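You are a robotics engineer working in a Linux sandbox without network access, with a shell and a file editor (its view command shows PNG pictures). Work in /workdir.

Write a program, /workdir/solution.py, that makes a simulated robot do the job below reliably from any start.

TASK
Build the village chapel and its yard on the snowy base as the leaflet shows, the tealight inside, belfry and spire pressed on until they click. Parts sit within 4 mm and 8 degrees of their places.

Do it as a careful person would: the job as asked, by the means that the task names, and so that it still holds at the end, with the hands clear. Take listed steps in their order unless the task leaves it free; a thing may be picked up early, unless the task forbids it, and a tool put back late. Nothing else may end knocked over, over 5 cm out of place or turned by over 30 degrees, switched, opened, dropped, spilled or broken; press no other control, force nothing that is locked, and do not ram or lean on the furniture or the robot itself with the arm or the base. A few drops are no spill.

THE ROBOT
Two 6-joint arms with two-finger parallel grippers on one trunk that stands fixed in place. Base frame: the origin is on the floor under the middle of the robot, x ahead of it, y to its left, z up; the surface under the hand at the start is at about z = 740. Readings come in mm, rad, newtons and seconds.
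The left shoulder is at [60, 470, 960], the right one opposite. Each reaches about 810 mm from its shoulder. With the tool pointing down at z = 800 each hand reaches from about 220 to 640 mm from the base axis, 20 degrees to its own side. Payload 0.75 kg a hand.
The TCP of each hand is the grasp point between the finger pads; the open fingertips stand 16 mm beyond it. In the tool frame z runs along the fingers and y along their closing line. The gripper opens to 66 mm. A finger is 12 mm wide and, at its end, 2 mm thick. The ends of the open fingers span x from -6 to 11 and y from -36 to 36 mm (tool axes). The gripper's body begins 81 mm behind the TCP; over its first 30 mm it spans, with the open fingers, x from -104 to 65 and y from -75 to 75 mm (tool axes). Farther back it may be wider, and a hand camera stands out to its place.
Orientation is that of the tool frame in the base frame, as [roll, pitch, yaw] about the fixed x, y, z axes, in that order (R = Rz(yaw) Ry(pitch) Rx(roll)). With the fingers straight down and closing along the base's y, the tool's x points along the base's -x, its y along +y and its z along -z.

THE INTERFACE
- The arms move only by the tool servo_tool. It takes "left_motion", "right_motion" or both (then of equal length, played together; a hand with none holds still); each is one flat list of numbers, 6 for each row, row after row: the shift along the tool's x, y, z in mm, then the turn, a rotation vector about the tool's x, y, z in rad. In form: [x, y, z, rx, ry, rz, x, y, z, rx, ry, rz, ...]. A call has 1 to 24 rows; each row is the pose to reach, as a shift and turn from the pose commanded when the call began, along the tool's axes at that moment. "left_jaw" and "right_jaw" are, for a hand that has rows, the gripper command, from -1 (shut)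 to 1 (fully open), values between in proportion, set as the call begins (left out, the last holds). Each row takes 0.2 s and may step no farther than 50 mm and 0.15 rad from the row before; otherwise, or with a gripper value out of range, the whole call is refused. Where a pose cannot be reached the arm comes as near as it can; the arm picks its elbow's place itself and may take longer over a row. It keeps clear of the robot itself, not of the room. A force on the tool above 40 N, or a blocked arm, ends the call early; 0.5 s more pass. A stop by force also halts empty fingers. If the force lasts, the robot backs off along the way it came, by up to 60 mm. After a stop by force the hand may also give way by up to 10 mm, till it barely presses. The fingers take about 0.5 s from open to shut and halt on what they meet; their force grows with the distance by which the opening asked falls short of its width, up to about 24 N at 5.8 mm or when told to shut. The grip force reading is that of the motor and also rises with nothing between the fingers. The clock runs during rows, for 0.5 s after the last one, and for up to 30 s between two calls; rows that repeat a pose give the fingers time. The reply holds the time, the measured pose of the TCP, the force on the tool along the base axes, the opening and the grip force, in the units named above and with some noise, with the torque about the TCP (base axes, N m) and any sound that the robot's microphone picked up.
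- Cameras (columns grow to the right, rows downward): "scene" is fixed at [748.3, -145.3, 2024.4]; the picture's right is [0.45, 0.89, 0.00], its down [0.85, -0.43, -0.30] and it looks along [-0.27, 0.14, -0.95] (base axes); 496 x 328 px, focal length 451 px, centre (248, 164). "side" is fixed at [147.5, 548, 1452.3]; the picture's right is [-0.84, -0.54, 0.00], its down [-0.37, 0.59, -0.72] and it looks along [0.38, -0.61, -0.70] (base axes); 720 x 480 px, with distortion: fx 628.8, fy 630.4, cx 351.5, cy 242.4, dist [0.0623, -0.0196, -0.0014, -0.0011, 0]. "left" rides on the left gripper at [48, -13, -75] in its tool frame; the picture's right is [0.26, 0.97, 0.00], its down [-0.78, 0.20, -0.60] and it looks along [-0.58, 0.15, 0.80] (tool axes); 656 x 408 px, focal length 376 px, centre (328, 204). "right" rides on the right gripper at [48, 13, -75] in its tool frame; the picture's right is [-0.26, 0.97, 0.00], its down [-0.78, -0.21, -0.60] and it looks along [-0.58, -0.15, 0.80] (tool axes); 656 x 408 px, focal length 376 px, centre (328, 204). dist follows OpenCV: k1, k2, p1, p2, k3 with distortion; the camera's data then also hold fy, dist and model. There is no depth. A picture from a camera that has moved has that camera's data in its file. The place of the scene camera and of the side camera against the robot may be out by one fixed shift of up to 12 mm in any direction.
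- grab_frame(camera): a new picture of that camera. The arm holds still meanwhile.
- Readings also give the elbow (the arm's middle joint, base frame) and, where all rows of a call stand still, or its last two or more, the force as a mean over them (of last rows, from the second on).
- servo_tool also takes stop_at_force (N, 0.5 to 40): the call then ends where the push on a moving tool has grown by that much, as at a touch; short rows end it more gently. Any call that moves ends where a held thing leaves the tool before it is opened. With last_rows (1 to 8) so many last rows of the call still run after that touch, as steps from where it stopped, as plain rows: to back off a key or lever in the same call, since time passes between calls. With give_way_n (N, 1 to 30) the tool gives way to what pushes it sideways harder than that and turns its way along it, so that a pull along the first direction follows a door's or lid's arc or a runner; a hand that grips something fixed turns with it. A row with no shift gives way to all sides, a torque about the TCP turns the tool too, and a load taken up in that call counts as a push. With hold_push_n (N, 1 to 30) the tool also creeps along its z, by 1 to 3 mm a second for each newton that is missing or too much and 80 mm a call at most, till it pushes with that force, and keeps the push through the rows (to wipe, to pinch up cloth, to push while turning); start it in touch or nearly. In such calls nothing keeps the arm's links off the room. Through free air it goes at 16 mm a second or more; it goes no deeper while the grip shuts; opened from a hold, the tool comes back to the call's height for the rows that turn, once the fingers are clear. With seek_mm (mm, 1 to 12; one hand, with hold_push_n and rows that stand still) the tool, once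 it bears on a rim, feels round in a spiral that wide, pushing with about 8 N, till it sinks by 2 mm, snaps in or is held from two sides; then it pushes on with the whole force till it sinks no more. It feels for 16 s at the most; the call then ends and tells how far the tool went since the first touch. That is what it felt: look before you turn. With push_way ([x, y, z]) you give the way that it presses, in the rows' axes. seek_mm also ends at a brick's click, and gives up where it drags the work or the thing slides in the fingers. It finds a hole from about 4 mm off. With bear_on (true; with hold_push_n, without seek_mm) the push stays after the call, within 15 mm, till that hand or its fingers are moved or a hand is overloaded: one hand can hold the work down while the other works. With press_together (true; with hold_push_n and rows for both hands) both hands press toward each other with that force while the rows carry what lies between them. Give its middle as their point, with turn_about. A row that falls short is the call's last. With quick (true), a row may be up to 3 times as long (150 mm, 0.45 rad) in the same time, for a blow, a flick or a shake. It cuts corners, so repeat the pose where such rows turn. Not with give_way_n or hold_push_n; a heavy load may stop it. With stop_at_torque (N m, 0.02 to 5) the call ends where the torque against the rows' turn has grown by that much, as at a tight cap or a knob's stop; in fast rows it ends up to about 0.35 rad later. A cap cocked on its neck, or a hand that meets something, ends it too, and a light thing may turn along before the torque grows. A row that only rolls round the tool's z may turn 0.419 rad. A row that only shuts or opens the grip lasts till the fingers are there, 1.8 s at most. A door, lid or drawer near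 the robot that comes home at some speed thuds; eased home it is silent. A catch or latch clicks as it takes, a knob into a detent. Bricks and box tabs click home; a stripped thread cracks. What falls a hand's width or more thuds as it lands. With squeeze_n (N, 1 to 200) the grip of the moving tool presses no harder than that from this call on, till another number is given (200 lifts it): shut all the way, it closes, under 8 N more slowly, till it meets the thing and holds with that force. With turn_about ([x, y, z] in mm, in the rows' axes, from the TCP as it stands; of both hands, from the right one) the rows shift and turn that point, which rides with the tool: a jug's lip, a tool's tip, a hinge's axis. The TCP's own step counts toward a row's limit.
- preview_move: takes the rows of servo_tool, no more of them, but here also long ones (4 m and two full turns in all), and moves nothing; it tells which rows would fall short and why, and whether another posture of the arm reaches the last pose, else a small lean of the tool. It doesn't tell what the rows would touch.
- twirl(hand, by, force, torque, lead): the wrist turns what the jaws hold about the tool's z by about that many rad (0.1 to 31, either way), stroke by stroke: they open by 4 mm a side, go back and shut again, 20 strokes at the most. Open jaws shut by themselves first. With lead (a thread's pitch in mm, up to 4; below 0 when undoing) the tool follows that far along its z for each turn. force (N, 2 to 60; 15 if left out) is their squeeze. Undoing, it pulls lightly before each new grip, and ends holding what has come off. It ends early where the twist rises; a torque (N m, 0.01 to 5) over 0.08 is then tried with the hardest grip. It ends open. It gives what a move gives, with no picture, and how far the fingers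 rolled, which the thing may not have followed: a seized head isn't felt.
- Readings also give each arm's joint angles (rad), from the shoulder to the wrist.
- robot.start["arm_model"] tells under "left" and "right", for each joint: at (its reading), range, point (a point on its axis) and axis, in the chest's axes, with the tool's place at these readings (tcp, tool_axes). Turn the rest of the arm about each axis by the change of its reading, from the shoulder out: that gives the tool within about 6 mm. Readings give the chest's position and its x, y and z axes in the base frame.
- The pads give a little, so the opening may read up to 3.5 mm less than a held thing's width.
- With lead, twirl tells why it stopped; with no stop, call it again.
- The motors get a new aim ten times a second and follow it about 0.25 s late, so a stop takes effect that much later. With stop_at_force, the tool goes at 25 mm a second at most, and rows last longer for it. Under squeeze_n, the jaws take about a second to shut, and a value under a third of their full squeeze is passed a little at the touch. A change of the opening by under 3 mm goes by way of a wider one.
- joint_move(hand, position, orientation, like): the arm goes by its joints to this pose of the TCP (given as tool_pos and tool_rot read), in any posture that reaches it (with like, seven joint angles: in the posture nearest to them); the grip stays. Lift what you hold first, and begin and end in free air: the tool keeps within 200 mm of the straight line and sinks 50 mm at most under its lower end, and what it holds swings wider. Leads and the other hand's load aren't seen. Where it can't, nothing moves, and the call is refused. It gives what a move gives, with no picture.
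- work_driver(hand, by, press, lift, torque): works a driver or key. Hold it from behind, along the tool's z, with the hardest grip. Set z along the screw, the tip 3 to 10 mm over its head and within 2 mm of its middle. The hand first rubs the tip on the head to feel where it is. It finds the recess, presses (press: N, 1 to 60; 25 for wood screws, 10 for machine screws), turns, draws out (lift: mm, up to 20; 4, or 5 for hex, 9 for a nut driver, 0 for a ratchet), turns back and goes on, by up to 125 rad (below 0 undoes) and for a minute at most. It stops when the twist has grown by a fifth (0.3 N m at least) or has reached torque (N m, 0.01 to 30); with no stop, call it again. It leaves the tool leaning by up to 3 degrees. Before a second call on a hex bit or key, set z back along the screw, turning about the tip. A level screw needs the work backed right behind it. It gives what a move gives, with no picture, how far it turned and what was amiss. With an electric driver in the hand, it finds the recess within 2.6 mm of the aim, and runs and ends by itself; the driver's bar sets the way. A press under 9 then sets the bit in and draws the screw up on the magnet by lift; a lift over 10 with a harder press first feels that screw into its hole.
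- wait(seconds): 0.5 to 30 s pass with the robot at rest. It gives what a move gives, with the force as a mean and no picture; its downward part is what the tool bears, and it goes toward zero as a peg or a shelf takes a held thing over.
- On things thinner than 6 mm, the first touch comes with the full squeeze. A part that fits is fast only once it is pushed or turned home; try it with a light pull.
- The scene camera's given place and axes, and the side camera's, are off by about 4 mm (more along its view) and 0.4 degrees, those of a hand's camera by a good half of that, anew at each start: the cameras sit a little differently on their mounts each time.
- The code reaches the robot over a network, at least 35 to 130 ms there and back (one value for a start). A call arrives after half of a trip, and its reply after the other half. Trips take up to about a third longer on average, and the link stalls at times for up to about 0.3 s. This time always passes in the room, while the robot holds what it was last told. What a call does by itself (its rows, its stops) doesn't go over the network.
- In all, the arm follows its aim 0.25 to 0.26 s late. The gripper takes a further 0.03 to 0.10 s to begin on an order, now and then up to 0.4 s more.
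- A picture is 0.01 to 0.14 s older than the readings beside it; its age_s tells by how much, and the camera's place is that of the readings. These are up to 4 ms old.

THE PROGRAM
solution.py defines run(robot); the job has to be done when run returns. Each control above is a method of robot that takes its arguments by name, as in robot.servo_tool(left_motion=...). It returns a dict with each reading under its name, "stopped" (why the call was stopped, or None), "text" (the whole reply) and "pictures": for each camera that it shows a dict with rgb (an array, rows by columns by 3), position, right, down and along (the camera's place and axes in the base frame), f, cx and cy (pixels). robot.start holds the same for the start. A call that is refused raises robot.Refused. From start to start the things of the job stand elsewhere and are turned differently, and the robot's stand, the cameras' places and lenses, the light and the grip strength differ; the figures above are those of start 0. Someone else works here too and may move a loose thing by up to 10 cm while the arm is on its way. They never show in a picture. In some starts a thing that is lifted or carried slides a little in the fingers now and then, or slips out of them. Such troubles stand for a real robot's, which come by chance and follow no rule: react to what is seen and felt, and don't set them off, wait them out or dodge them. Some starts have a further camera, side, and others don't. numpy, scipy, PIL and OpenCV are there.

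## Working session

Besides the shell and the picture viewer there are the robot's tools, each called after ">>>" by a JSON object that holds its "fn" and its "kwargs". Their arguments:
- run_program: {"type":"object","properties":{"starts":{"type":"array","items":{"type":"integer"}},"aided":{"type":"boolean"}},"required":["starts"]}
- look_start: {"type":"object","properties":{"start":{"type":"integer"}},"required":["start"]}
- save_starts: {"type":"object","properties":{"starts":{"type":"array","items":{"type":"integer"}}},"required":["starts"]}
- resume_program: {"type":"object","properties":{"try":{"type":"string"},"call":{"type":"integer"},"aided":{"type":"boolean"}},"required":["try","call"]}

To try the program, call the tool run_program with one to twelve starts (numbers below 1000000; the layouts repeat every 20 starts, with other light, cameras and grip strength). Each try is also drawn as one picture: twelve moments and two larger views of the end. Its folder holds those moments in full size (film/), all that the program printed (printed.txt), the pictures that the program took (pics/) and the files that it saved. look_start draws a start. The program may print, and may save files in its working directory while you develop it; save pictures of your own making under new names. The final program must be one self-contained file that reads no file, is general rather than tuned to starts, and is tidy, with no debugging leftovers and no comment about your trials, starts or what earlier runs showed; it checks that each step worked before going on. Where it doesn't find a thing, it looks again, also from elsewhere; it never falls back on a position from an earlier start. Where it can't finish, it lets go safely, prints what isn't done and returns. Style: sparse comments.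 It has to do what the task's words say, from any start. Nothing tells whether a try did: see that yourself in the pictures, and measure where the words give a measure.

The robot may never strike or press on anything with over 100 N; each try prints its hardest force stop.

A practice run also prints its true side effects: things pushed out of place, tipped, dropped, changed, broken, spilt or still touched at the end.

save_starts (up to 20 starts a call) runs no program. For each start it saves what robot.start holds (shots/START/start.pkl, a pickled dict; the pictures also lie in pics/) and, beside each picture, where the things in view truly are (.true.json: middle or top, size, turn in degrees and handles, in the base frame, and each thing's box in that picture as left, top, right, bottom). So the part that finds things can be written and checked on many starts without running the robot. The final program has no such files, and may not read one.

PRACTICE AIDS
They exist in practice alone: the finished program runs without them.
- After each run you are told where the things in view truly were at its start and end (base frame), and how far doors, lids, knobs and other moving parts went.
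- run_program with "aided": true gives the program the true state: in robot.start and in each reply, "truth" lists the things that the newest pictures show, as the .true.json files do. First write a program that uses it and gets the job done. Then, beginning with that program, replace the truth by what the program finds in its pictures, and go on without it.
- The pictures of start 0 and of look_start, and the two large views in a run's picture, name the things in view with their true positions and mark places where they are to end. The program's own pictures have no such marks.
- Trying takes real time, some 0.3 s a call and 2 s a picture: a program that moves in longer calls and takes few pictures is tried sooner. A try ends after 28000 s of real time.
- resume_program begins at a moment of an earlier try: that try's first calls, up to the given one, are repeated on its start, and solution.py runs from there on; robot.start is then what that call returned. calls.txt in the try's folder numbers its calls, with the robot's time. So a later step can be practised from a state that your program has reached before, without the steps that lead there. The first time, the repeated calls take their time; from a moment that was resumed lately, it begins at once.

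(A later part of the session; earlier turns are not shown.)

View /workdir/runs/002_start0/film.png

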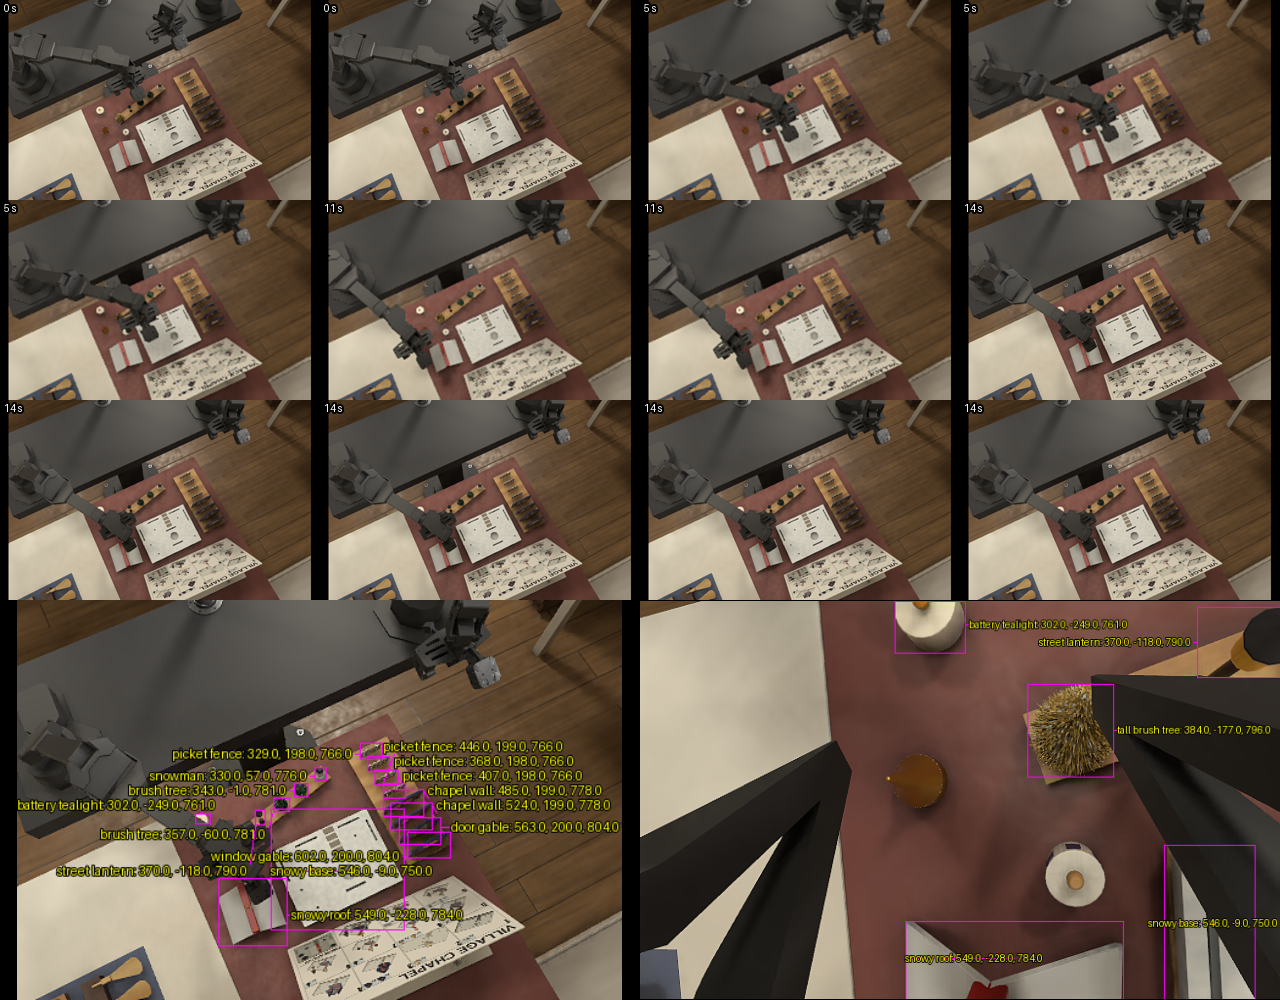

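```bash
cd /workdir; cat > dev/kin.py <<'E'
import numpy as np
from scipy.spatial.transform import Rotation as Rot
def rpy(r): return Rot.from_euler('xyz', r).as_matrix()
DOWN = np.diag([-1., 1., -1.])
def rz(a): return Rot.from_euler('z', a, degrees=True).as_matrix()
def ry(a): return Rot.from_euler('y', a, degrees=True).as_matrix()
def rx(a): return Rot.from_euler('x', a, degrees=True).as_matrix()
def expm(w):
    t = np.linalg.norm(w)
    if t < 1e-12: return np.eye(3)
    k = w / t
    K = np.array([[0, -k[2], k[1]], [k[2], 0, -k[0]], [-k[1], k[0], 0]])
    return np.eye(3) + np.sin(t) * K + (1 - np.cos(t)) * K @ K
def logm(R): return Rot.from_matrix(R).as_rotvec()
class Kin:
    def __init__(s, start, side):
        m = start['arm_model'][side]
        k = [0, 1, 3, 4, 5, 6]
        s.at = np.array(m['at'])[k]; s.lim = np.array(m['range'])[k]
        s.pt = np.array(m['point'])[k] + start['chest position']
        s.ax = np.array(m['axis'])[k]; s.ax /= np.linalg.norm(s.ax, axis=1)[:, None]
        s.tcp = np.array(m['tcp']) + start['chest position']
        u, _, v = np.linalg.svd(np.array(m['tool_axes']).T); s.R0 = u @ v
    def fk(s, q):
        R, t = np.eye(3), np.zeros(3); P, A = [], []
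        for i in range(6):
            P.append(R @ s.pt[i] + t); A.append(R @ s.ax[i])
            E = expm(s.ax[i] * (q[i] - s.at[i]))
            t = R @ (s.pt[i] - E @ s.pt[i]) + t; R = R @ E
        return R @ s.tcp + t, R @ s.R0, np.array(P), np.array(A)
    def ik(s, p, R, q=None, n=60):
        q = np.array(s.at if q is None else q, float)
        for _ in range(n):
            p1, R1, P, A = s.fk(q)
            e = np.r_[p - p1, 200 * logm(R @ R1.T)]
            if np.linalg.norm(e) < 0.02: break
            J = np.vstack([np.cross(A, p1 - P).T, 200 * A.T])
            d = J.T @ np.linalg.solve(J @ J.T + (25 + 0.02 * e @ e) * np.eye(6), e)
            q = np.clip(q + d, s.lim[:, 0], s.lim[:, 1])
        return q, np.linalg.norm(e)
E
cat > dev/t1.py <<'E'
import pickle,sys; sys.path.insert(0,'dev')
from kin import *
np.set_printoptions(suppress=True,precision=3,linewidth=200)
st=pickle.load(open('shots/0/start.pkl','rb'))
K=Kin(st,'right')
p,R,P,A=K.fk(np.zeros(6)); print(p,R,P,A,sep='\n')
KL=Kin(st,'left')
p,R,P,A=KL.fk(np.zeros(6)); print(p,R,P,A,sep='\n')
for z in (780,850,920,980):
  for tilt in (0,15,30,45,60,75,90):
    best=None
    for r in range(400,820,5):
        q,e=K.ik(np.array([60+r,-470,z]),ry(-tilt)@DOWN,None if best is None else best[1])
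        if e<0.5: best=(r,q)
    print(z,tilt,best)
E
python3 dev/t1.py
```

```text
[ 119.298 -470.11  1759.706]
[[ 1.    -0.001 -0.001]
 [ 0.001  1.     0.   ]
 [ 0.001 -0.     1.   ]]
[[  59.9   -470.2    912.   ]
 [  59.9   -470.2    960.   ]
 [ 119.449 -470.198 1259.989]
 [ 119.44  -470.197 1459.967]
 [ 119.432 -470.237 1559.986]
 [ 119.435 -470.159 1664.697]]
[[ 0.  0.  1.]
 [-0.  1.  0.]
 [-0.  1.  0.]
 [-0.  0.  1.]
 [ 0.  1. -0.]
 [-0.  0.  1.]]
[ 119.473  469.778 1759.742]
[[ 1.     0.001 -0.001]
 [-0.001  1.     0.   ]
 [ 0.001 -0.     1.   ]]
[[  59.9    469.8    911.9  ]
 [  59.9    469.8    960.   ]
 [ 119.453  469.775 1259.984]
 [ 119.421  469.812 1459.99 ]
 [ 119.46   469.805 1560.029]
 [ 119.507  469.83  1664.737]]
[[ 0.  0. -1.]
 [ 0.  1.  0.]
 [ 0.  1. -0.]
 [ 0. -0. -1.]
 [ 0.  1. -0.]
 [ 0. -0. -1.]]
780 0 (600, array([ 0.   ,  1.21 ,  0.463, -0.   ,  1.47 , -0.   ]))
780 15 (650, array([ 0.   ,  1.2  ,  0.506, -0.   ,  1.175, -0.   ]))
780 30 (695, array([ 0.   ,  1.202,  0.57 , -0.   ,  0.847, -0.   ]))
780 45 (730, array([ 0.   ,  1.215,  0.652, -0.001,  0.49 ,  0.   ]))
780 60 (745, array([ 0.   ,  1.211,  0.808, -0.005,  0.076,  0.004]))
780 75 (735, array([ 0.   ,  1.208,  1.003,  0.001, -0.377, -0.002]))
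780 90 (695, array([ 0.   ,  1.213,  1.227,  0.001, -0.869, -0.001]))
850 0 (595, array([ 0.   ,  1.112,  0.426, -0.   ,  1.605, -0.   ]))
850 15 (650, array([ 0.   ,  1.163,  0.346, -0.   ,  1.372, -0.   ]))
850 30 (700, array([ 0.   ,  1.184,  0.37 , -0.   ,  1.065, -0.   ]))
850 45 (740, array([ 0.   ,  1.182,  0.481, -0.   ,  0.695, -0.   ]))
850 60 (765, array([ 0.   ,  1.182,  0.621, -0.001,  0.293,  0.001]))
850 75 (775, array([ 0.   ,  1.215,  0.721,  0.004, -0.102, -0.004]))
850 90 (755, array([ 0.   ,  1.21 ,  0.924,  0.001, -0.562, -0.001]))
920 0 (580, array([ 0.   ,  0.991,  0.43 , -0.   ,  1.722, -0.   ]))
920 15 (635, array([ 0.   ,  1.025,  0.385, -0.   ,  1.471, -0.   ]))
920 30 (690, array([ 0.   ,  1.103,  0.298, -0.   ,  1.218, -0.   ]))
920 45 (735, array([ 0.   ,  1.101,  0.407, -0.   ,  0.848, -0.   ]))
920 60 (770, array([ 0.   ,  1.139,  0.47 , -0.001,  0.486,  0.   ]))
920 75 (790, array([ 0.   ,  1.189,  0.532, -0.003,  0.112,  0.002]))
920 90 (785, array([ 0.   ,  1.194,  0.7  ,  0.001, -0.322, -0.002]))
980 0 (565, array([ 0.   ,  1.004,  0.196,  0.   ,  1.941, -0.   ]))
980 15 (615, array([ 0.   ,  0.907,  0.412, -0.   ,  1.562, -0.   ]))
980 30 (670, array([ 0.   ,  0.937,  0.42 , -0.   ,  1.261, -0.   ]))
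980 45 (725, array([ 0.   ,  1.087,  0.233, -0.   ,  1.037, -0.   ]))
980 60 (765, array([ 0.   ,  1.101,  0.345, -0.   ,  0.649, -0.   ]))
980 75 (790, array([ 0.   ,  1.136,  0.436, -0.001,  0.261,  0.001]))
980 90 (800, array([ 0.   ,  1.213,  0.456,  0.004, -0.097, -0.004]))
```

```bash
cd /workdir; cat > dev/arm0.py <<'E'
class Arm:
    def __init__(s, robot, side):
        s.robot, s.side = robot, side
        s.K = Kin(robot.start, side)
        s.sh = np.array([60, 470 if side == 'left' else -470])
        s.p = np.array(robot.start[side + '_tool_pos']); s.R = rpy(robot.start[side + '_tool_rot'])
    def ori(s, p, tilt, yaw):
        a = np.degrees(np.arctan2(p[1] - s.sh[1], p[0] - s.sh[0]))
        return rz(a) @ ry(-tilt) @ rz(yaw - a) @ DOWN
    def go(s, p, R, step=30, **kw):
        p = np.array(p, float)
        q, e = s.K.ik(p, R)
        if e > 1:
            print('unreachable', p, e); return
        d = s.R.T @ (p - s.p); w = Rot.from_matrix(s.R.T @ R).as_rotvec()
        n = int(max(1, np.ceil(np.linalg.norm(d) / step), np.ceil(np.linalg.norm(w) / 0.14)))
        rows = [np.r_[d, w] * (i + 1) / n for i in range(n)]
        r = s.robot.servo_tool(**{s.side + '_motion': [float(x) for x in np.ravel(rows)]}, **kw)
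        s.p, s.R = p, R
        q = np.array(r[s.side + '_tool_pos']); Q = rpy(r[s.side + '_tool_rot'])
        print(s.side, 'goal', p, 'err', (q - p).round(1), np.degrees(Rot.from_matrix(Q @ R.T).as_rotvec()).round(1), r['stopped'], r[s.side + '_wrist_force'], r[s.side+'_joint angles'], r['time'])
        return r
E
cat > dev/m1.py <<'E'
import pickle
def run(robot):
    L, Rr = Arm(robot, 'left'), Arm(robot, 'right')
    out = []
    def snap(c):
        r = robot.grab_frame(camera=c); out.append(r); return r
    L.go([330, 330, 1050], DOWN)
    for p, tilt, yaw in (([500,-120,980],20,0),([560,-130,980],30,0),([610,-130,950],35,0),([610,-130,880],35,0),([580,-30,900],40,-20),([580,-30,980],40,-20),([350,-250,1000],0,0)):
        Rr.go(p, Rr.ori(p,tilt,yaw)); snap('right')
    for p, tilt, yaw in (([500,120,980],20,0),([560,130,980],30,0),([610,130,950],35,0),([580,30,900],40,20),([580,30,980],40,20),([350,250,1000],0,0)):
        L.go(p, L.ori(p,tilt,yaw)); snap('left')
    snap('scene'); snap('side')
    pickle.dump(out, open('out.pkl', 'wb'))
E
cat dev/kin.py dev/arm0.py dev/m1.py > solution.py
```

```text
(no output)
```

>>> {"fn": "run_program", "kwargs": {"starts": [0]}}

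```text
start 0: the program ran to its end; ended at 26 s after 29 calls; force stops 0; side effects: none; picture: runs/003_start0/film.png
truly, at the start (base frame, mm): snowy base middle [546.0, -9.0, 750.0], turned -91.0 degrees; battery tealight middle [302.0, -249.0, 761.0], turned -97.0 degrees; door gable middle [563.0, 200.0, 804.0], turned -90.0 degrees; window gable middle [602.0, 200.0, 804.0], turned -90.0 degrees; chapel wall middle [485.0, 199.0, 778.0], turned -90.0 degrees; chapel wall middle [524.0, 199.0, 778.0], turned -90.0 degrees; snowy roof middle [549.0, -228.0, 784.0], turned -96.0 degrees; picket fence middle [329.0, 198.0, 766.0], turned -90.0 degrees; picket fence middle [368.0, 198.0, 766.0], turned -90.0 degrees; picket fence middle [407.0, 198.0, 766.0], turned -90.0 degrees; picket fence middle [446.0, 199.0, 766.0], turned -90.0 degrees; snowman middle [330.0, 57.0, 776.0], turned -77.0 degrees; brush tree middle [343.0, -1.0, 781.0], turned -77.0 degrees; brush tree middle [357.0, -60.0, 781.0], turned -77.0 degrees; street lantern middle [370.0, -118.0, 790.0], turned -77.0 degrees; tall brush tree middle [384.0, -177.0, 796.0], turned -77.0 degrees
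truly, at the end (base frame, mm): snowy base middle [546.0, -9.0, 750.0], turned -91.0 degrees; battery tealight middle [302.0, -249.0, 761.0], turned -97.0 degrees; door gable middle [563.0, 200.0, 804.0], turned -90.0 degrees; window gable middle [602.0, 200.0, 804.0], turned -90.0 degrees; chapel wall middle [485.0, 199.0, 778.0], turned -90.0 degrees; chapel wall middle [524.0, 199.0, 778.0], turned -90.0 degrees; snowy roof middle [549.0, -228.0, 784.0], turned -96.0 degrees; picket fence middle [329.0, 198.0, 766.0], turned -90.0 degrees; picket fence middle [368.0, 198.0, 766.0], turned -90.0 degrees; picket fence middle [407.0, 198.0, 766.0], turned -90.0 degrees; picket fence middle [446.0, 199.0, 766.0], turned -90.0 degrees; snowman middle [330.0, 57.0, 776.0], turned -77.0 degrees; brush tree middle [343.0, -1.0, 781.0], turned -77.0 degrees; brush tree middle [357.0, -60.0, 781.0], turned -77.0 degrees; street lantern middle [370.0, -118.0, 790.0], turned -77.0 degrees; tall brush tree middle [384.0, -177.0, 796.0], turned -77.0 degrees
left goal [ 330.  330. 1050.] err [ 0.9 -2.3 -4.5] [-0.1  1.1 -0. ] None [4.0, -2.1, 1.5] [0.478, -0.162, 0.0, 1.801, 0.01, 1.518, 0.476] 2.2
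right goal [ 500. -120.  980.] err [-3.6 -1.   3.1] [-0.1  0.3  0. ] None [-5.3, -4.0, -1.4] [0.674, 0.485, 0.0, 1.175, 0.003, 1.14, 0.672] 4.0
right goal [ 560. -130.  980.] err [-4.3 -1.1  3.4] [0.1 0.5 0.1] None [-6.7, -4.2, -1.4] [0.599, 0.532, 0.0, 1.143, 0.007, 0.951, 0.593] 5.3
right goal [ 610. -130.  950.] err [-4.3  0.5  3.2] [0.2 0.8 0.2] None [-6.1, -5.0, -1.5] [0.555, 0.67, 0.0, 1.033, 0.01, 0.838, 0.552] 6.5
right goal [ 610. -130.  880.] err [-0.1  3.8 10.3] [ 0.8 -0.2  0.2] None [0.6, 0.2, 1.3] [0.557, 0.738, 0.0, 1.134, 0.012, 0.649, 0.548] 7.8
right goal [580. -30. 900.] err [-0.4 -1.6  3.6] [0.  0.1 0.3] None [-7.3, -6.0, -0.4] [0.698, 0.815, 0.0, 0.977, 0.014, 0.653, 1.035] 9.4
right goal [580. -30. 980.] err [  0.1  -2.4 -23. ] [-1.2  1.8  0.2] None [-2.2, -1.4, -1.6] [0.696, 0.805, 0.0, 0.801, 0.012, 0.876, 1.038] 10.7
right goal [ 350. -250. 1000.] err [ 2.9  4.1 -4.8] [ 0.3  0.5 -0.3] None [4.3, 3.5, 0.4] [0.648, 0.056, 0.0, 1.721, 0.01, 1.37, 0.651] 13.7
left goal [500. 120. 980.] err [-2.6  3.1  1.5] [-0.1  0.6  0.1] None [-4.8, 3.9, -0.6] [0.667, 0.487, 0.0, 1.176, 0.01, 1.138, 0.667] 16.4
left goal [560. 130. 980.] err [-3.9  0.   1.5] [0.1 0.8 0.1] None [-4.6, 2.7, -0.6] [0.6, 0.541, 0.0, 1.133, 0.003, 0.958, 0.602] 17.8
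left goal [610. 130. 950.] err [-2.8 -1.1  0.1] [-0.2  0.9  0.1] None [-5.6, 3.1, -0.4] [0.555, 0.681, 0.0, 1.026, 0.01, 0.836, 0.555] 19.0
left goal [580.  30. 900.] err [-1.2  2.3  0.8] [ 0.2  0.6 -0.4] None [-5.5, 3.8, 0.5] [0.698, 0.817, 0.0, 0.977, 0.017, 0.66, 1.033] 20.6
left goal [580.  30. 980.] err [ -1.    0.1 -30.2] [ 1.4  2.4 -0.4] None [1.2, 0.1, -2.4] [0.698, 0.819, 0.0, 0.794, 0.017, 0.878, 1.037] 21.9
left goal [ 350.  250. 1000.] err [ 1.5 -2.5 -5.9] [0.  0.9 0.2] None [4.1, -2.5, 0.8] [0.646, 0.054, 0.0, 1.726, 0.01, 1.374, 0.646] 25.1
```

```bash
cd /workdir; cat > dev/mont.py <<'E'
import sys,cv2,numpy as np,glob
# usage: mont.py out cols scale [rot] files...
out,cols,sc=sys.argv[1],int(sys.argv[2]),float(sys.argv[3])
fs=sys.argv[4:]; rot=False
if fs[0]=='rot': rot=True; fs=fs[1:]
ims=[]
for f in fs:
    im=cv2.imread(f)
    if rot: im=im[::-1,::-1].copy()
    im=cv2.resize(im,None,fx=sc,fy=sc,interpolation=cv2.INTER_CUBIC if sc>1 else cv2.INTER_AREA)
    cv2.putText(im,f.split('/')[-1][:-4],(5,16),0,0.5,(0,255,255),1); ims.append(im)
H=max(i.shape[0] for i in ims); W=max(i.shape[1] for i in ims)
ims=[cv2.copyMakeBorder(i,0,H-i.shape[0],0,W-i.shape[1],0) for i in ims]
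while len(ims)%cols: ims.append(np.zeros_like(ims[0]))
cv2.imwrite(out,np.vstack([np.hstack(ims[i:i+cols]) for i in range(0,len(ims),cols)]))
E
ls runs/003_start0/pics/*.png | tr '\n' ' '; python3 dev/mont.py view/a.png 3 0.8 rot $(ls runs/003_start0/pics/*.png | grep -v 000_ | head -12)
```

```text
runs/003_start0/pics/000_left.png runs/003_start0/pics/000_right.png runs/003_start0/pics/000_scene.png runs/003_start0/pics/000_side.png runs/003_start0/pics/003_right.png runs/003_start0/pics/006_right.png runs/003_start0/pics/008_right.png runs/003_start0/pics/010_right.png runs/003_start0/pics/012_right.png runs/003_start0/pics/015_right.png runs/003_start0/pics/017_right.png runs/003_start0/pics/020_left.png runs/003_start0/pics/022_left.png runs/003_start0/pics/024_left.png runs/003_start0/pics/026_left.png runs/003_start0/pics/029_left.png runs/003_start0/pics/031_left.png runs/003_start0/pics/032_scene.png runs/003_start0/pics/033_side.png 
```

View /workdir/view/a.png

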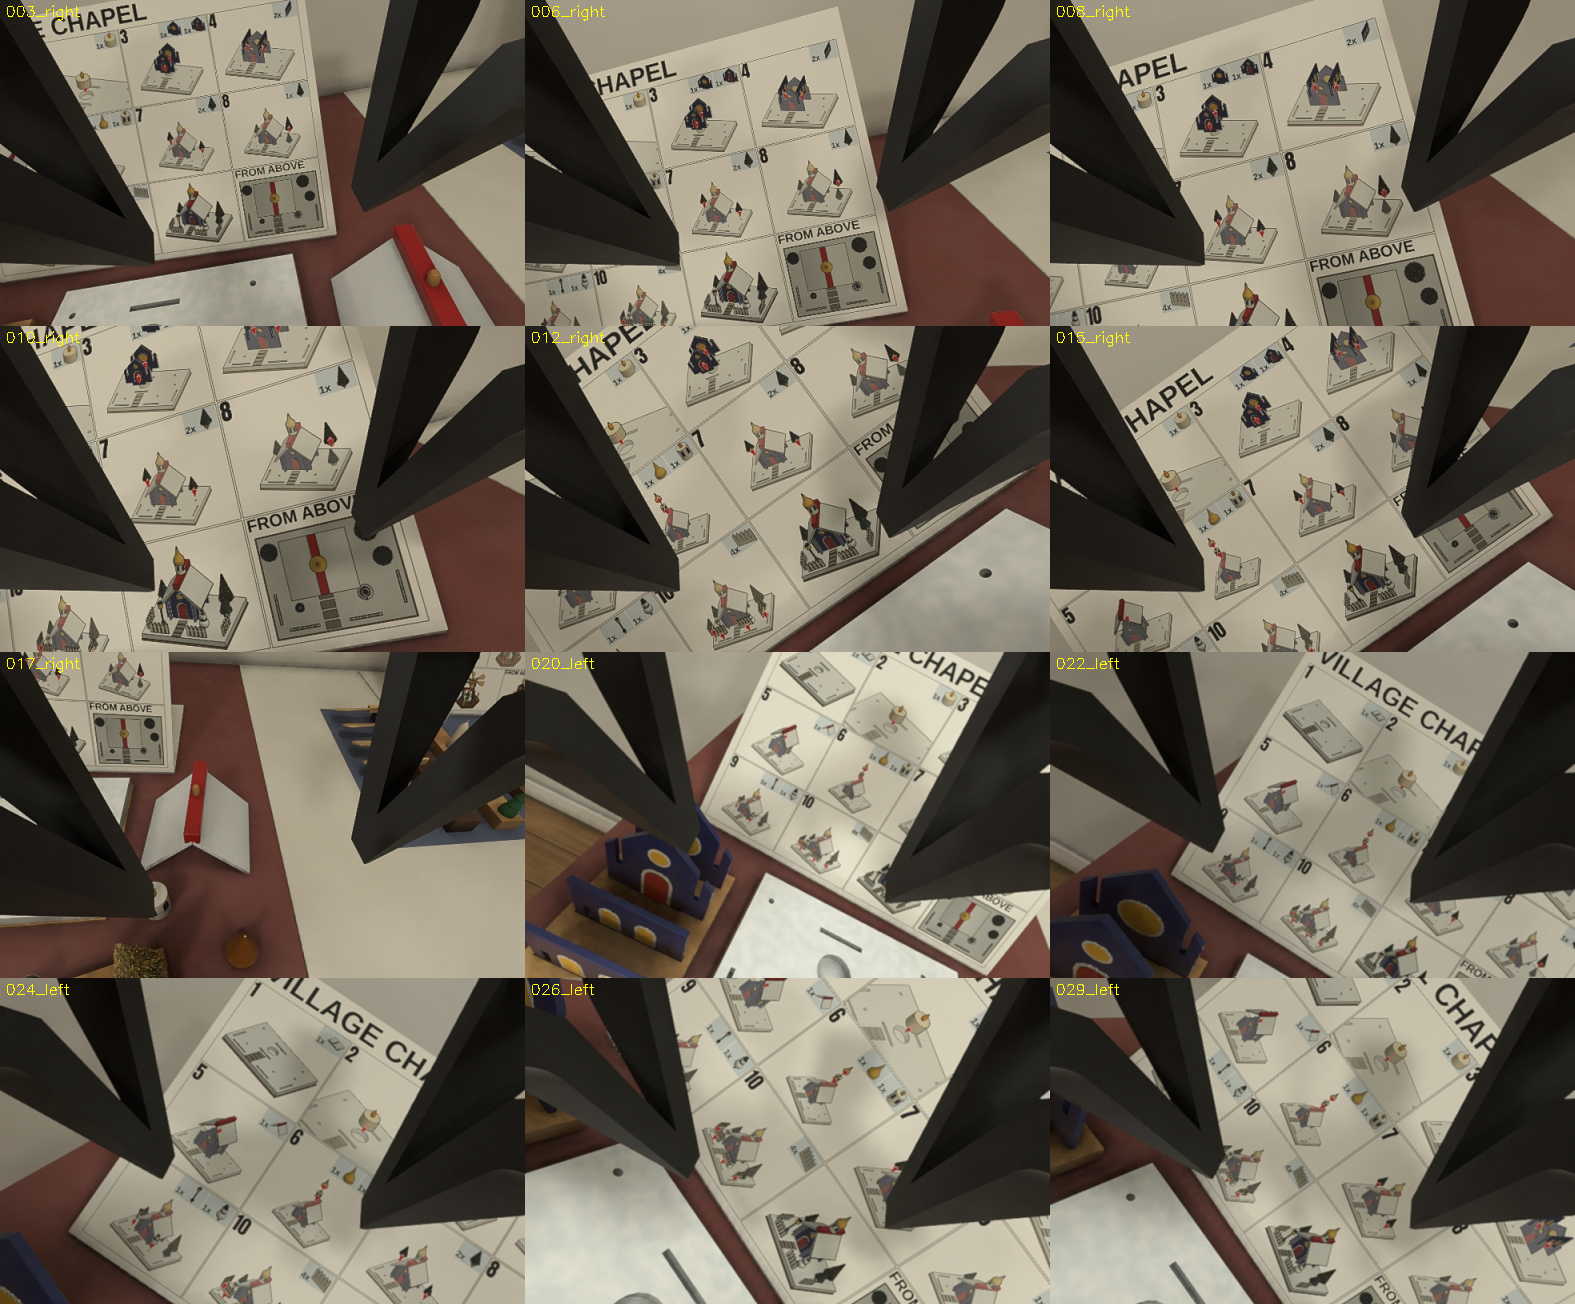

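```bash
cd /workdir; python3 - <<'E'
import cv2,numpy as np
def L(n): return cv2.imread(f'runs/003_start0/pics/{n}.png')[::-1,::-1]
def c(n,x,y,w,h,s): return cv2.resize(L(n)[y:y+h,x:x+w],None,fx=s,fy=s,interpolation=cv2.INTER_LANCZOS4)
a=c('010_right',150,228,400,180,4)
b=c('008_right',150,20,400,190,4)
cv2.imwrite('view/a.png',np.vstack([a,b]))
E
```

```text
(no output)
```

View /workdir/view/a.png

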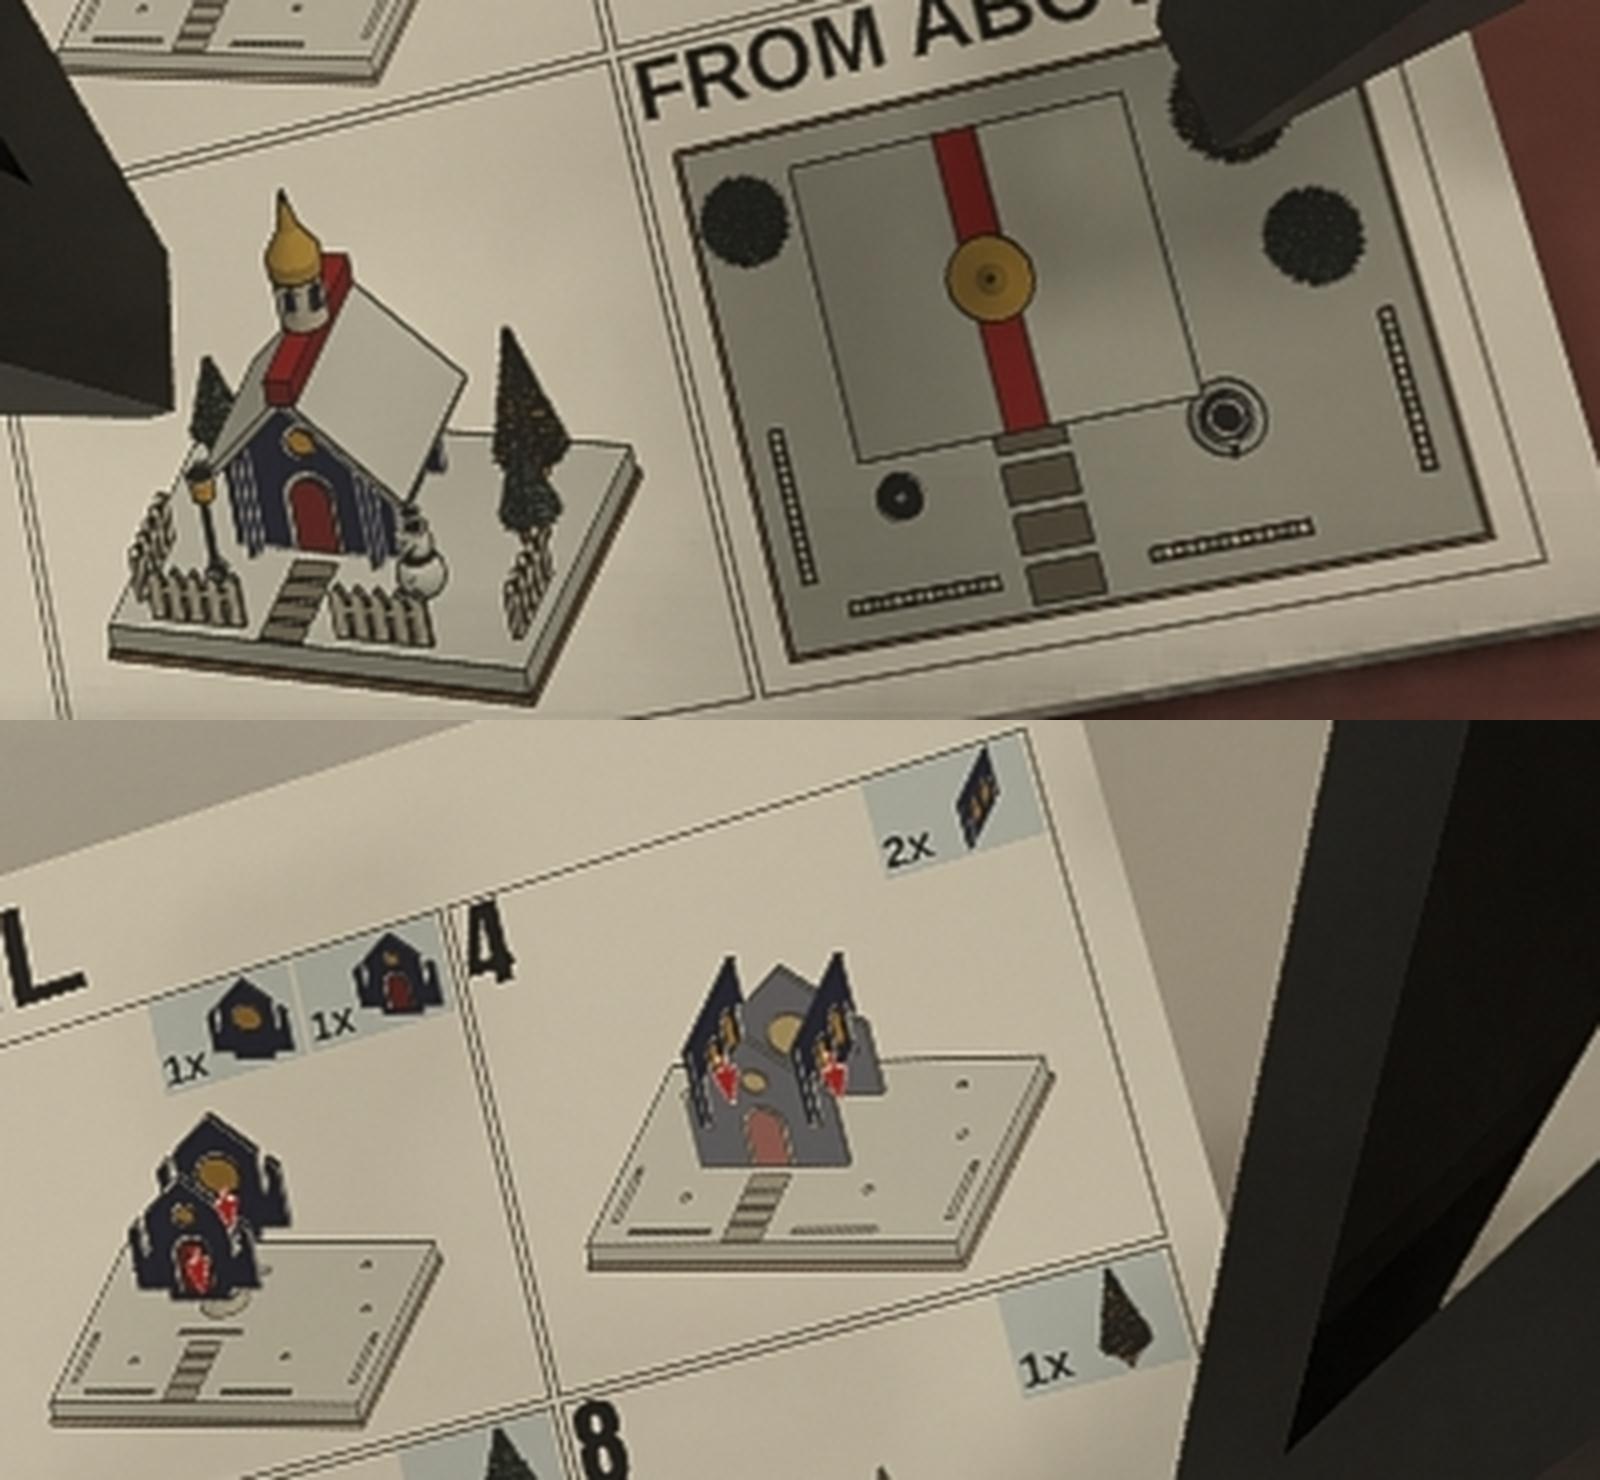

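```bash
cd /workdir; cat > dev/m2.py <<'E'
import pickle, time
def run(robot):
    t0=time.time()
    A = Arm(robot, 'right'); side='right'
    log=[]
    def cmd(qs, tag, **kw):
        rows=[]
        for q in qs:
            p,R,_,_=A.K.fk(q)
            rows.append(np.r_[A.R.T@(p-A.p), logm(A.R.T@R)])
        r=robot.servo_tool(right_motion=[float(x) for x in np.ravel(rows)], **kw)
        A.p,A.R=p,R
        log.append((tag,np.array(qs[-1]),r))
        return r
    for name,p,tilt in (('far',[540,-60,900],35),('near',[330,-200,900],0)):
        R=A.ori(p,tilt,0)
        A.go(p,R)
        q0,e=A.K.ik(np.array(p,float),R)
        q0=q0.copy()
        seq=np.r_[np.arange(0,0.061,0.006),np.arange(0.054,-0.061,-0.006),np.arange(-0.054,0.001,0.006)]
        for d in seq:
            cmd([q0+d*np.array([1,1,-1,1,1,1])],name+'_hyst')
        for amp in (0.03,0.05,0.07):
          for rep in (1,2):
            n=24//rep
            qs=[]
            for i in range(n):
                a=amp*(1-i/(n-1))*(-1)**i*np.array([.3,.5,-.5,.5,.5,.5])
                qs+= [q0+a]*rep
            try: cmd(qs,name+f'_dith{amp}_{rep}')
            except robot.Refused as e: print(e)
    print(time.time()-t0)
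    pickle.dump(log, open('out.pkl', 'wb'))
E
cat dev/kin.py dev/arm0.py dev/m2.py > solution.py
```

```text
(no output)
```

>>> {"fn": "run_program", "kwargs": {"starts": [0,1,2], "aided": true}}

```text
start 0: the program ran to its end; ended at 138 s after 96 calls; force stops 0; side effects: none; picture: runs/004_start0/film.png
truly, at the start (base frame, mm): snowy base middle [546.0, -9.0, 750.0], turned -91.0 degrees; battery tealight middle [302.0, -249.0, 761.0], turned -97.0 degrees; door gable middle [563.0, 200.0, 804.0], turned -90.0 degrees; window gable middle [602.0, 200.0, 804.0], turned -90.0 degrees; chapel wall middle [485.0, 199.0, 778.0], turned -90.0 degrees; chapel wall middle [524.0, 199.0, 778.0], turned -90.0 degrees; snowy roof middle [549.0, -228.0, 784.0], turned -96.0 degrees; picket fence middle [329.0, 198.0, 766.0], turned -90.0 degrees; picket fence middle [368.0, 198.0, 766.0], turned -90.0 degrees; picket fence middle [407.0, 198.0, 766.0], turned -90.0 degrees; picket fence middle [446.0, 199.0, 766.0], turned -90.0 degrees; snowman middle [330.0, 57.0, 776.0], turned -77.0 degrees; brush tree middle [343.0, -1.0, 781.0], turned -77.0 degrees; brush tree middle [357.0, -60.0, 781.0], turned -77.0 degrees; street lantern middle [370.0, -118.0, 790.0], turned -77.0 degrees; tall brush tree middle [384.0, -177.0, 796.0], turned -77.0 degrees
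truly, at the end (base frame, mm): snowy base middle [546.0, -9.0, 750.0], turned -91.0 degrees; battery tealight middle [302.0, -249.0, 761.0], turned -97.0 degrees; door gable middle [563.0, 200.0, 804.0], turned -90.0 degrees; window gable middle [602.0, 200.0, 804.0], turned -90.0 degrees; chapel wall middle [485.0, 199.0, 778.0], turned -90.0 degrees; chapel wall middle [524.0, 199.0, 778.0], turned -90.0 degrees; snowy roof middle [549.0, -228.0, 784.0], turned -96.0 degrees; picket fence middle [329.0, 198.0, 766.0], turned -90.0 degrees; picket fence middle [368.0, 198.0, 766.0], turned -90.0 degrees; picket fence middle [407.0, 198.0, 766.0], turned -90.0 degrees; picket fence middle [446.0, 199.0, 766.0], turned -90.0 degrees; snowman middle [330.0, 57.0, 776.0], turned -77.0 degrees; brush tree middle [343.0, -1.0, 781.0], turned -77.0 degrees; brush tree middle [357.0, -60.0, 781.0], turned -77.0 degrees; street lantern middle [370.0, -118.0, 790.0], turned -77.0 degrees; tall brush tree middle [384.0, -177.0, 796.0], turned -77.0 degrees
right goal [540. -60. 900.] err [-4.2 -0.5  2.9] [-0.   0.5  0.1] None [-4.2, -3.4, -0.1] [0.709, 0.653, 0.0, 1.237, 0.009, 0.648, 0.703] 2.2
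right goal [ 330. -200.  900.] err [ 2.9  1.5 -6.3] [-0.1  0.2 -0. ] None [4.1, 3.3, -1.4] [0.782, 0.22, 0.0, 1.859, 0.003, 1.066, 0.78] 71.6
47.85409927368164

start 1: the program ran to its end; ended at 134 s after 96 calls; force stops 0; side effects: none; picture: runs/004_start1/film.png
truly, at the start (base frame, mm): snowy base middle [502.0, -30.0, 750.0], turned -84.0 degrees; battery tealight middle [329.0, -262.0, 761.0], turned -78.0 degrees; door gable middle [531.0, 197.0, 804.0], turned -86.0 degrees; window gable middle [570.0, 200.0, 804.0], turned -86.0 degrees; chapel wall middle [453.0, 193.0, 778.0], turned -86.0 degrees; chapel wall middle [492.0, 195.0, 778.0], turned -86.0 degrees; snowy roof middle [592.0, -250.0, 784.0], turned -90.0 degrees; picket fence middle [297.0, 183.0, 766.0], turned -86.0 degrees; picket fence middle [336.0, 185.0, 766.0], turned -86.0 degrees; picket fence middle [375.0, 188.0, 766.0], turned -86.0 degrees; picket fence middle [414.0, 190.0, 766.0], turned -86.0 degrees; snowman middle [330.0, 68.0, 776.0], turned -90.0 degrees; brush tree middle [331.0, 8.0, 781.0], turned -90.0 degrees; brush tree middle [331.0, -52.0, 781.0], turned -90.0 degrees; street lantern middle [331.0, -112.0, 790.0], turned -90.0 degrees; tall brush tree middle [331.0, -172.0, 796.0], turned -90.0 degrees
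truly, at the end (base frame, mm): snowy base middle [502.0, -30.0, 750.0], turned -84.0 degrees; battery tealight middle [329.0, -262.0, 761.0], turned -78.0 degrees; door gable middle [531.0, 197.0, 804.0], turned -86.0 degrees; window gable middle [570.0, 200.0, 804.0], turned -86.0 degrees; chapel wall middle [453.0, 193.0, 778.0], turned -86.0 degrees; chapel wall middle [492.0, 195.0, 778.0], turned -86.0 degrees; snowy roof middle [592.0, -250.0, 784.0], turned -90.0 degrees; picket fence middle [297.0, 183.0, 766.0], turned -86.0 degrees; picket fence middle [336.0, 185.0, 766.0], turned -86.0 degrees; picket fence middle [375.0, 188.0, 766.0], turned -86.0 degrees; picket fence middle [414.0, 190.0, 766.0], turned -86.0 degrees; snowman middle [330.0, 68.0, 776.0], turned -90.0 degrees; brush tree middle [331.0, 8.0, 781.0], turned -90.0 degrees; brush tree middle [331.0, -52.0, 781.0], turned -90.0 degrees; street lantern middle [331.0, -112.0, 790.0], turned -90.0 degrees; tall brush tree middle [331.0, -172.0, 796.0], turned -90.0 degrees
right goal [540. -60. 900.] err [-4.  -2.1  3. ] [0.2 0.5 0.3] None [-5.0, -3.7, 0.3] [0.705, 0.651, 0.0, 1.244, 0.019, 0.642, 0.689] 2.4
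right goal [ 330. -200.  900.] err [ 3.   0.7 -5.6] [-0.1  0.5 -0. ] None [3.3, 4.3, -1.6] [0.778, 0.22, 0.0, 1.859, 0.005, 1.07, 0.775] 69.7
47.573912620544434

start 2: the program ran to its end; ended at 134 s after 96 calls; force stops 0; side effects: none; picture: runs/004_start2/film.png
truly, at the start (base frame, mm): snowy base middle [489.0, -20.0, 750.0], turned -101.0 degrees; battery tealight middle [331.0, -274.0, 761.0], turned -85.0 degrees; door gable middle [548.0, 204.0, 804.0], turned -90.0 degrees; window gable middle [587.0, 204.0, 804.0], turned -90.0 degrees; chapel wall middle [470.0, 204.0, 778.0], turned -90.0 degrees; chapel wall middle [509.0, 204.0, 778.0], turned -90.0 degrees; snowy roof middle [573.0, -248.0, 784.0], turned -90.0 degrees; picket fence middle [314.0, 203.0, 766.0], turned -90.0 degrees; picket fence middle [353.0, 203.0, 766.0], turned -90.0 degrees; picket fence middle [392.0, 203.0, 766.0], turned -90.0 degrees; picket fence middle [431.0, 204.0, 766.0], turned -90.0 degrees; snowman middle [326.0, 87.0, 776.0], turned -96.0 degrees; brush tree middle [320.0, 27.0, 781.0], turned -96.0 degrees; brush tree middle [314.0, -33.0, 781.0], turned -96.0 degrees; street lantern middle [308.0, -93.0, 790.0], turned -96.0 degrees; tall brush tree middle [301.0, -152.0, 796.0], turned -96.0 degrees
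truly, at the end (base frame, mm): snowy base middle [489.0, -20.0, 750.0], turned -101.0 degrees; battery tealight middle [331.0, -274.0, 761.0], turned -85.0 degrees; door gable middle [548.0, 204.0, 804.0], turned -90.0 degrees; window gable middle [587.0, 204.0, 804.0], turned -90.0 degrees; chapel wall middle [470.0, 204.0, 778.0], turned -90.0 degrees; chapel wall middle [509.0, 204.0, 778.0], turned -90.0 degrees; snowy roof middle [573.0, -248.0, 784.0], turned -90.0 degrees; picket fence middle [314.0, 203.0, 766.0], turned -90.0 degrees; picket fence middle [353.0, 203.0, 766.0], turned -90.0 degrees; picket fence middle [392.0, 203.0, 766.0], turned -90.0 degrees; picket fence middle [431.0, 204.0, 766.0], turned -90.0 degrees; snowman middle [326.0, 87.0, 776.0], turned -96.0 degrees; brush tree middle [320.0, 27.0, 781.0], turned -96.0 degrees; brush tree middle [314.0, -33.0, 781.0], turned -96.0 degrees; street lantern middle [308.0, -93.0, 790.0], turned -96.0 degrees; tall brush tree middle [301.0, -152.0, 796.0], turned -96.0 degrees
right goal [540. -60. 900.] err [-4.3 -0.6  2.2] [-0.   0.5  0.1] None [-5.5, -3.4, 0.9] [0.709, 0.654, 0.0, 1.241, 0.009, 0.644, 0.702] 2.2
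right goal [ 330. -200.  900.] err [ 2.   0.6 -6.4] [-0.1  0.3 -0.1] None [3.5, 3.3, -1.7] [0.782, 0.218, 0.0, 1.864, 0.003, 1.065, 0.78] 69.5
46.56671690940857
```

```bash
cd /workdir; ls runs; tail -n 3 runs/00[456]*/printed.txt; ls -l --time-style=full-iso runs/00[456]*/out.pkl runs/00[456]*/solution.py
```

```text
002_start0
003_start0
004_start0
004_start1
004_start2
==> runs/004_start0/printed.txt <==
right goal [540. -60. 900.] err [-4.2 -0.5  2.9] [-0.   0.5  0.1] None [-4.2, -3.4, -0.1] [0.709, 0.653, 0.0, 1.237, 0.009, 0.648, 0.703] 2.2
right goal [ 330. -200.  900.] err [ 2.9  1.5 -6.3] [-0.1  0.2 -0. ] None [4.1, 3.3, -1.4] [0.782, 0.22, 0.0, 1.859, 0.003, 1.066, 0.78] 71.6
47.85409927368164

==> runs/004_start1/printed.txt <==
right goal [540. -60. 900.] err [-4.  -2.1  3. ] [0.2 0.5 0.3] None [-5.0, -3.7, 0.3] [0.705, 0.651, 0.0, 1.244, 0.019, 0.642, 0.689] 2.4
right goal [ 330. -200.  900.] err [ 3.   0.7 -5.6] [-0.1  0.5 -0. ] None [3.3, 4.3, -1.6] [0.778, 0.22, 0.0, 1.859, 0.005, 1.07, 0.775] 69.7
47.573912620544434

==> runs/004_start2/printed.txt <==
right goal [540. -60. 900.] err [-4.3 -0.6  2.2] [-0.   0.5  0.1] None [-5.5, -3.4, 0.9] [0.709, 0.654, 0.0, 1.241, 0.009, 0.644, 0.702] 2.2
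right goal [ 330. -200.  900.] err [ 2.   0.6 -6.4] [-0.1  0.3 -0.1] None [3.5, 3.3, -1.7] [0.782, 0.218, 0.0, 1.864, 0.003, 1.065, 0.78] 69.5
46.56671690940857
-rw-r--r-- 1 agent agent 396899 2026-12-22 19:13:09.032167417 +0000 runs/004_start0/out.pkl
-rw-r--r-- 1 agent agent   4369 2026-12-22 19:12:20.252169501 +0000 runs/004_start0/solution.py
-rw-r--r-- 1 agent agent 396570 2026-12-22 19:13:10.556167352 +0000 runs/004_start1/out.pkl
-rw-r--r-- 1 agent agent   4369 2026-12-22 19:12:22.134553509 +0000 runs/004_start1/solution.py
-rw-r--r-- 1 agent agent 396835 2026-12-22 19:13:08.850608400 +0000 runs/004_start2/out.pkl
-rw-r--r-- 1 agent agent   4369 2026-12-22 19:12:21.602321964 +0000 runs/004_start2/solution.py
```

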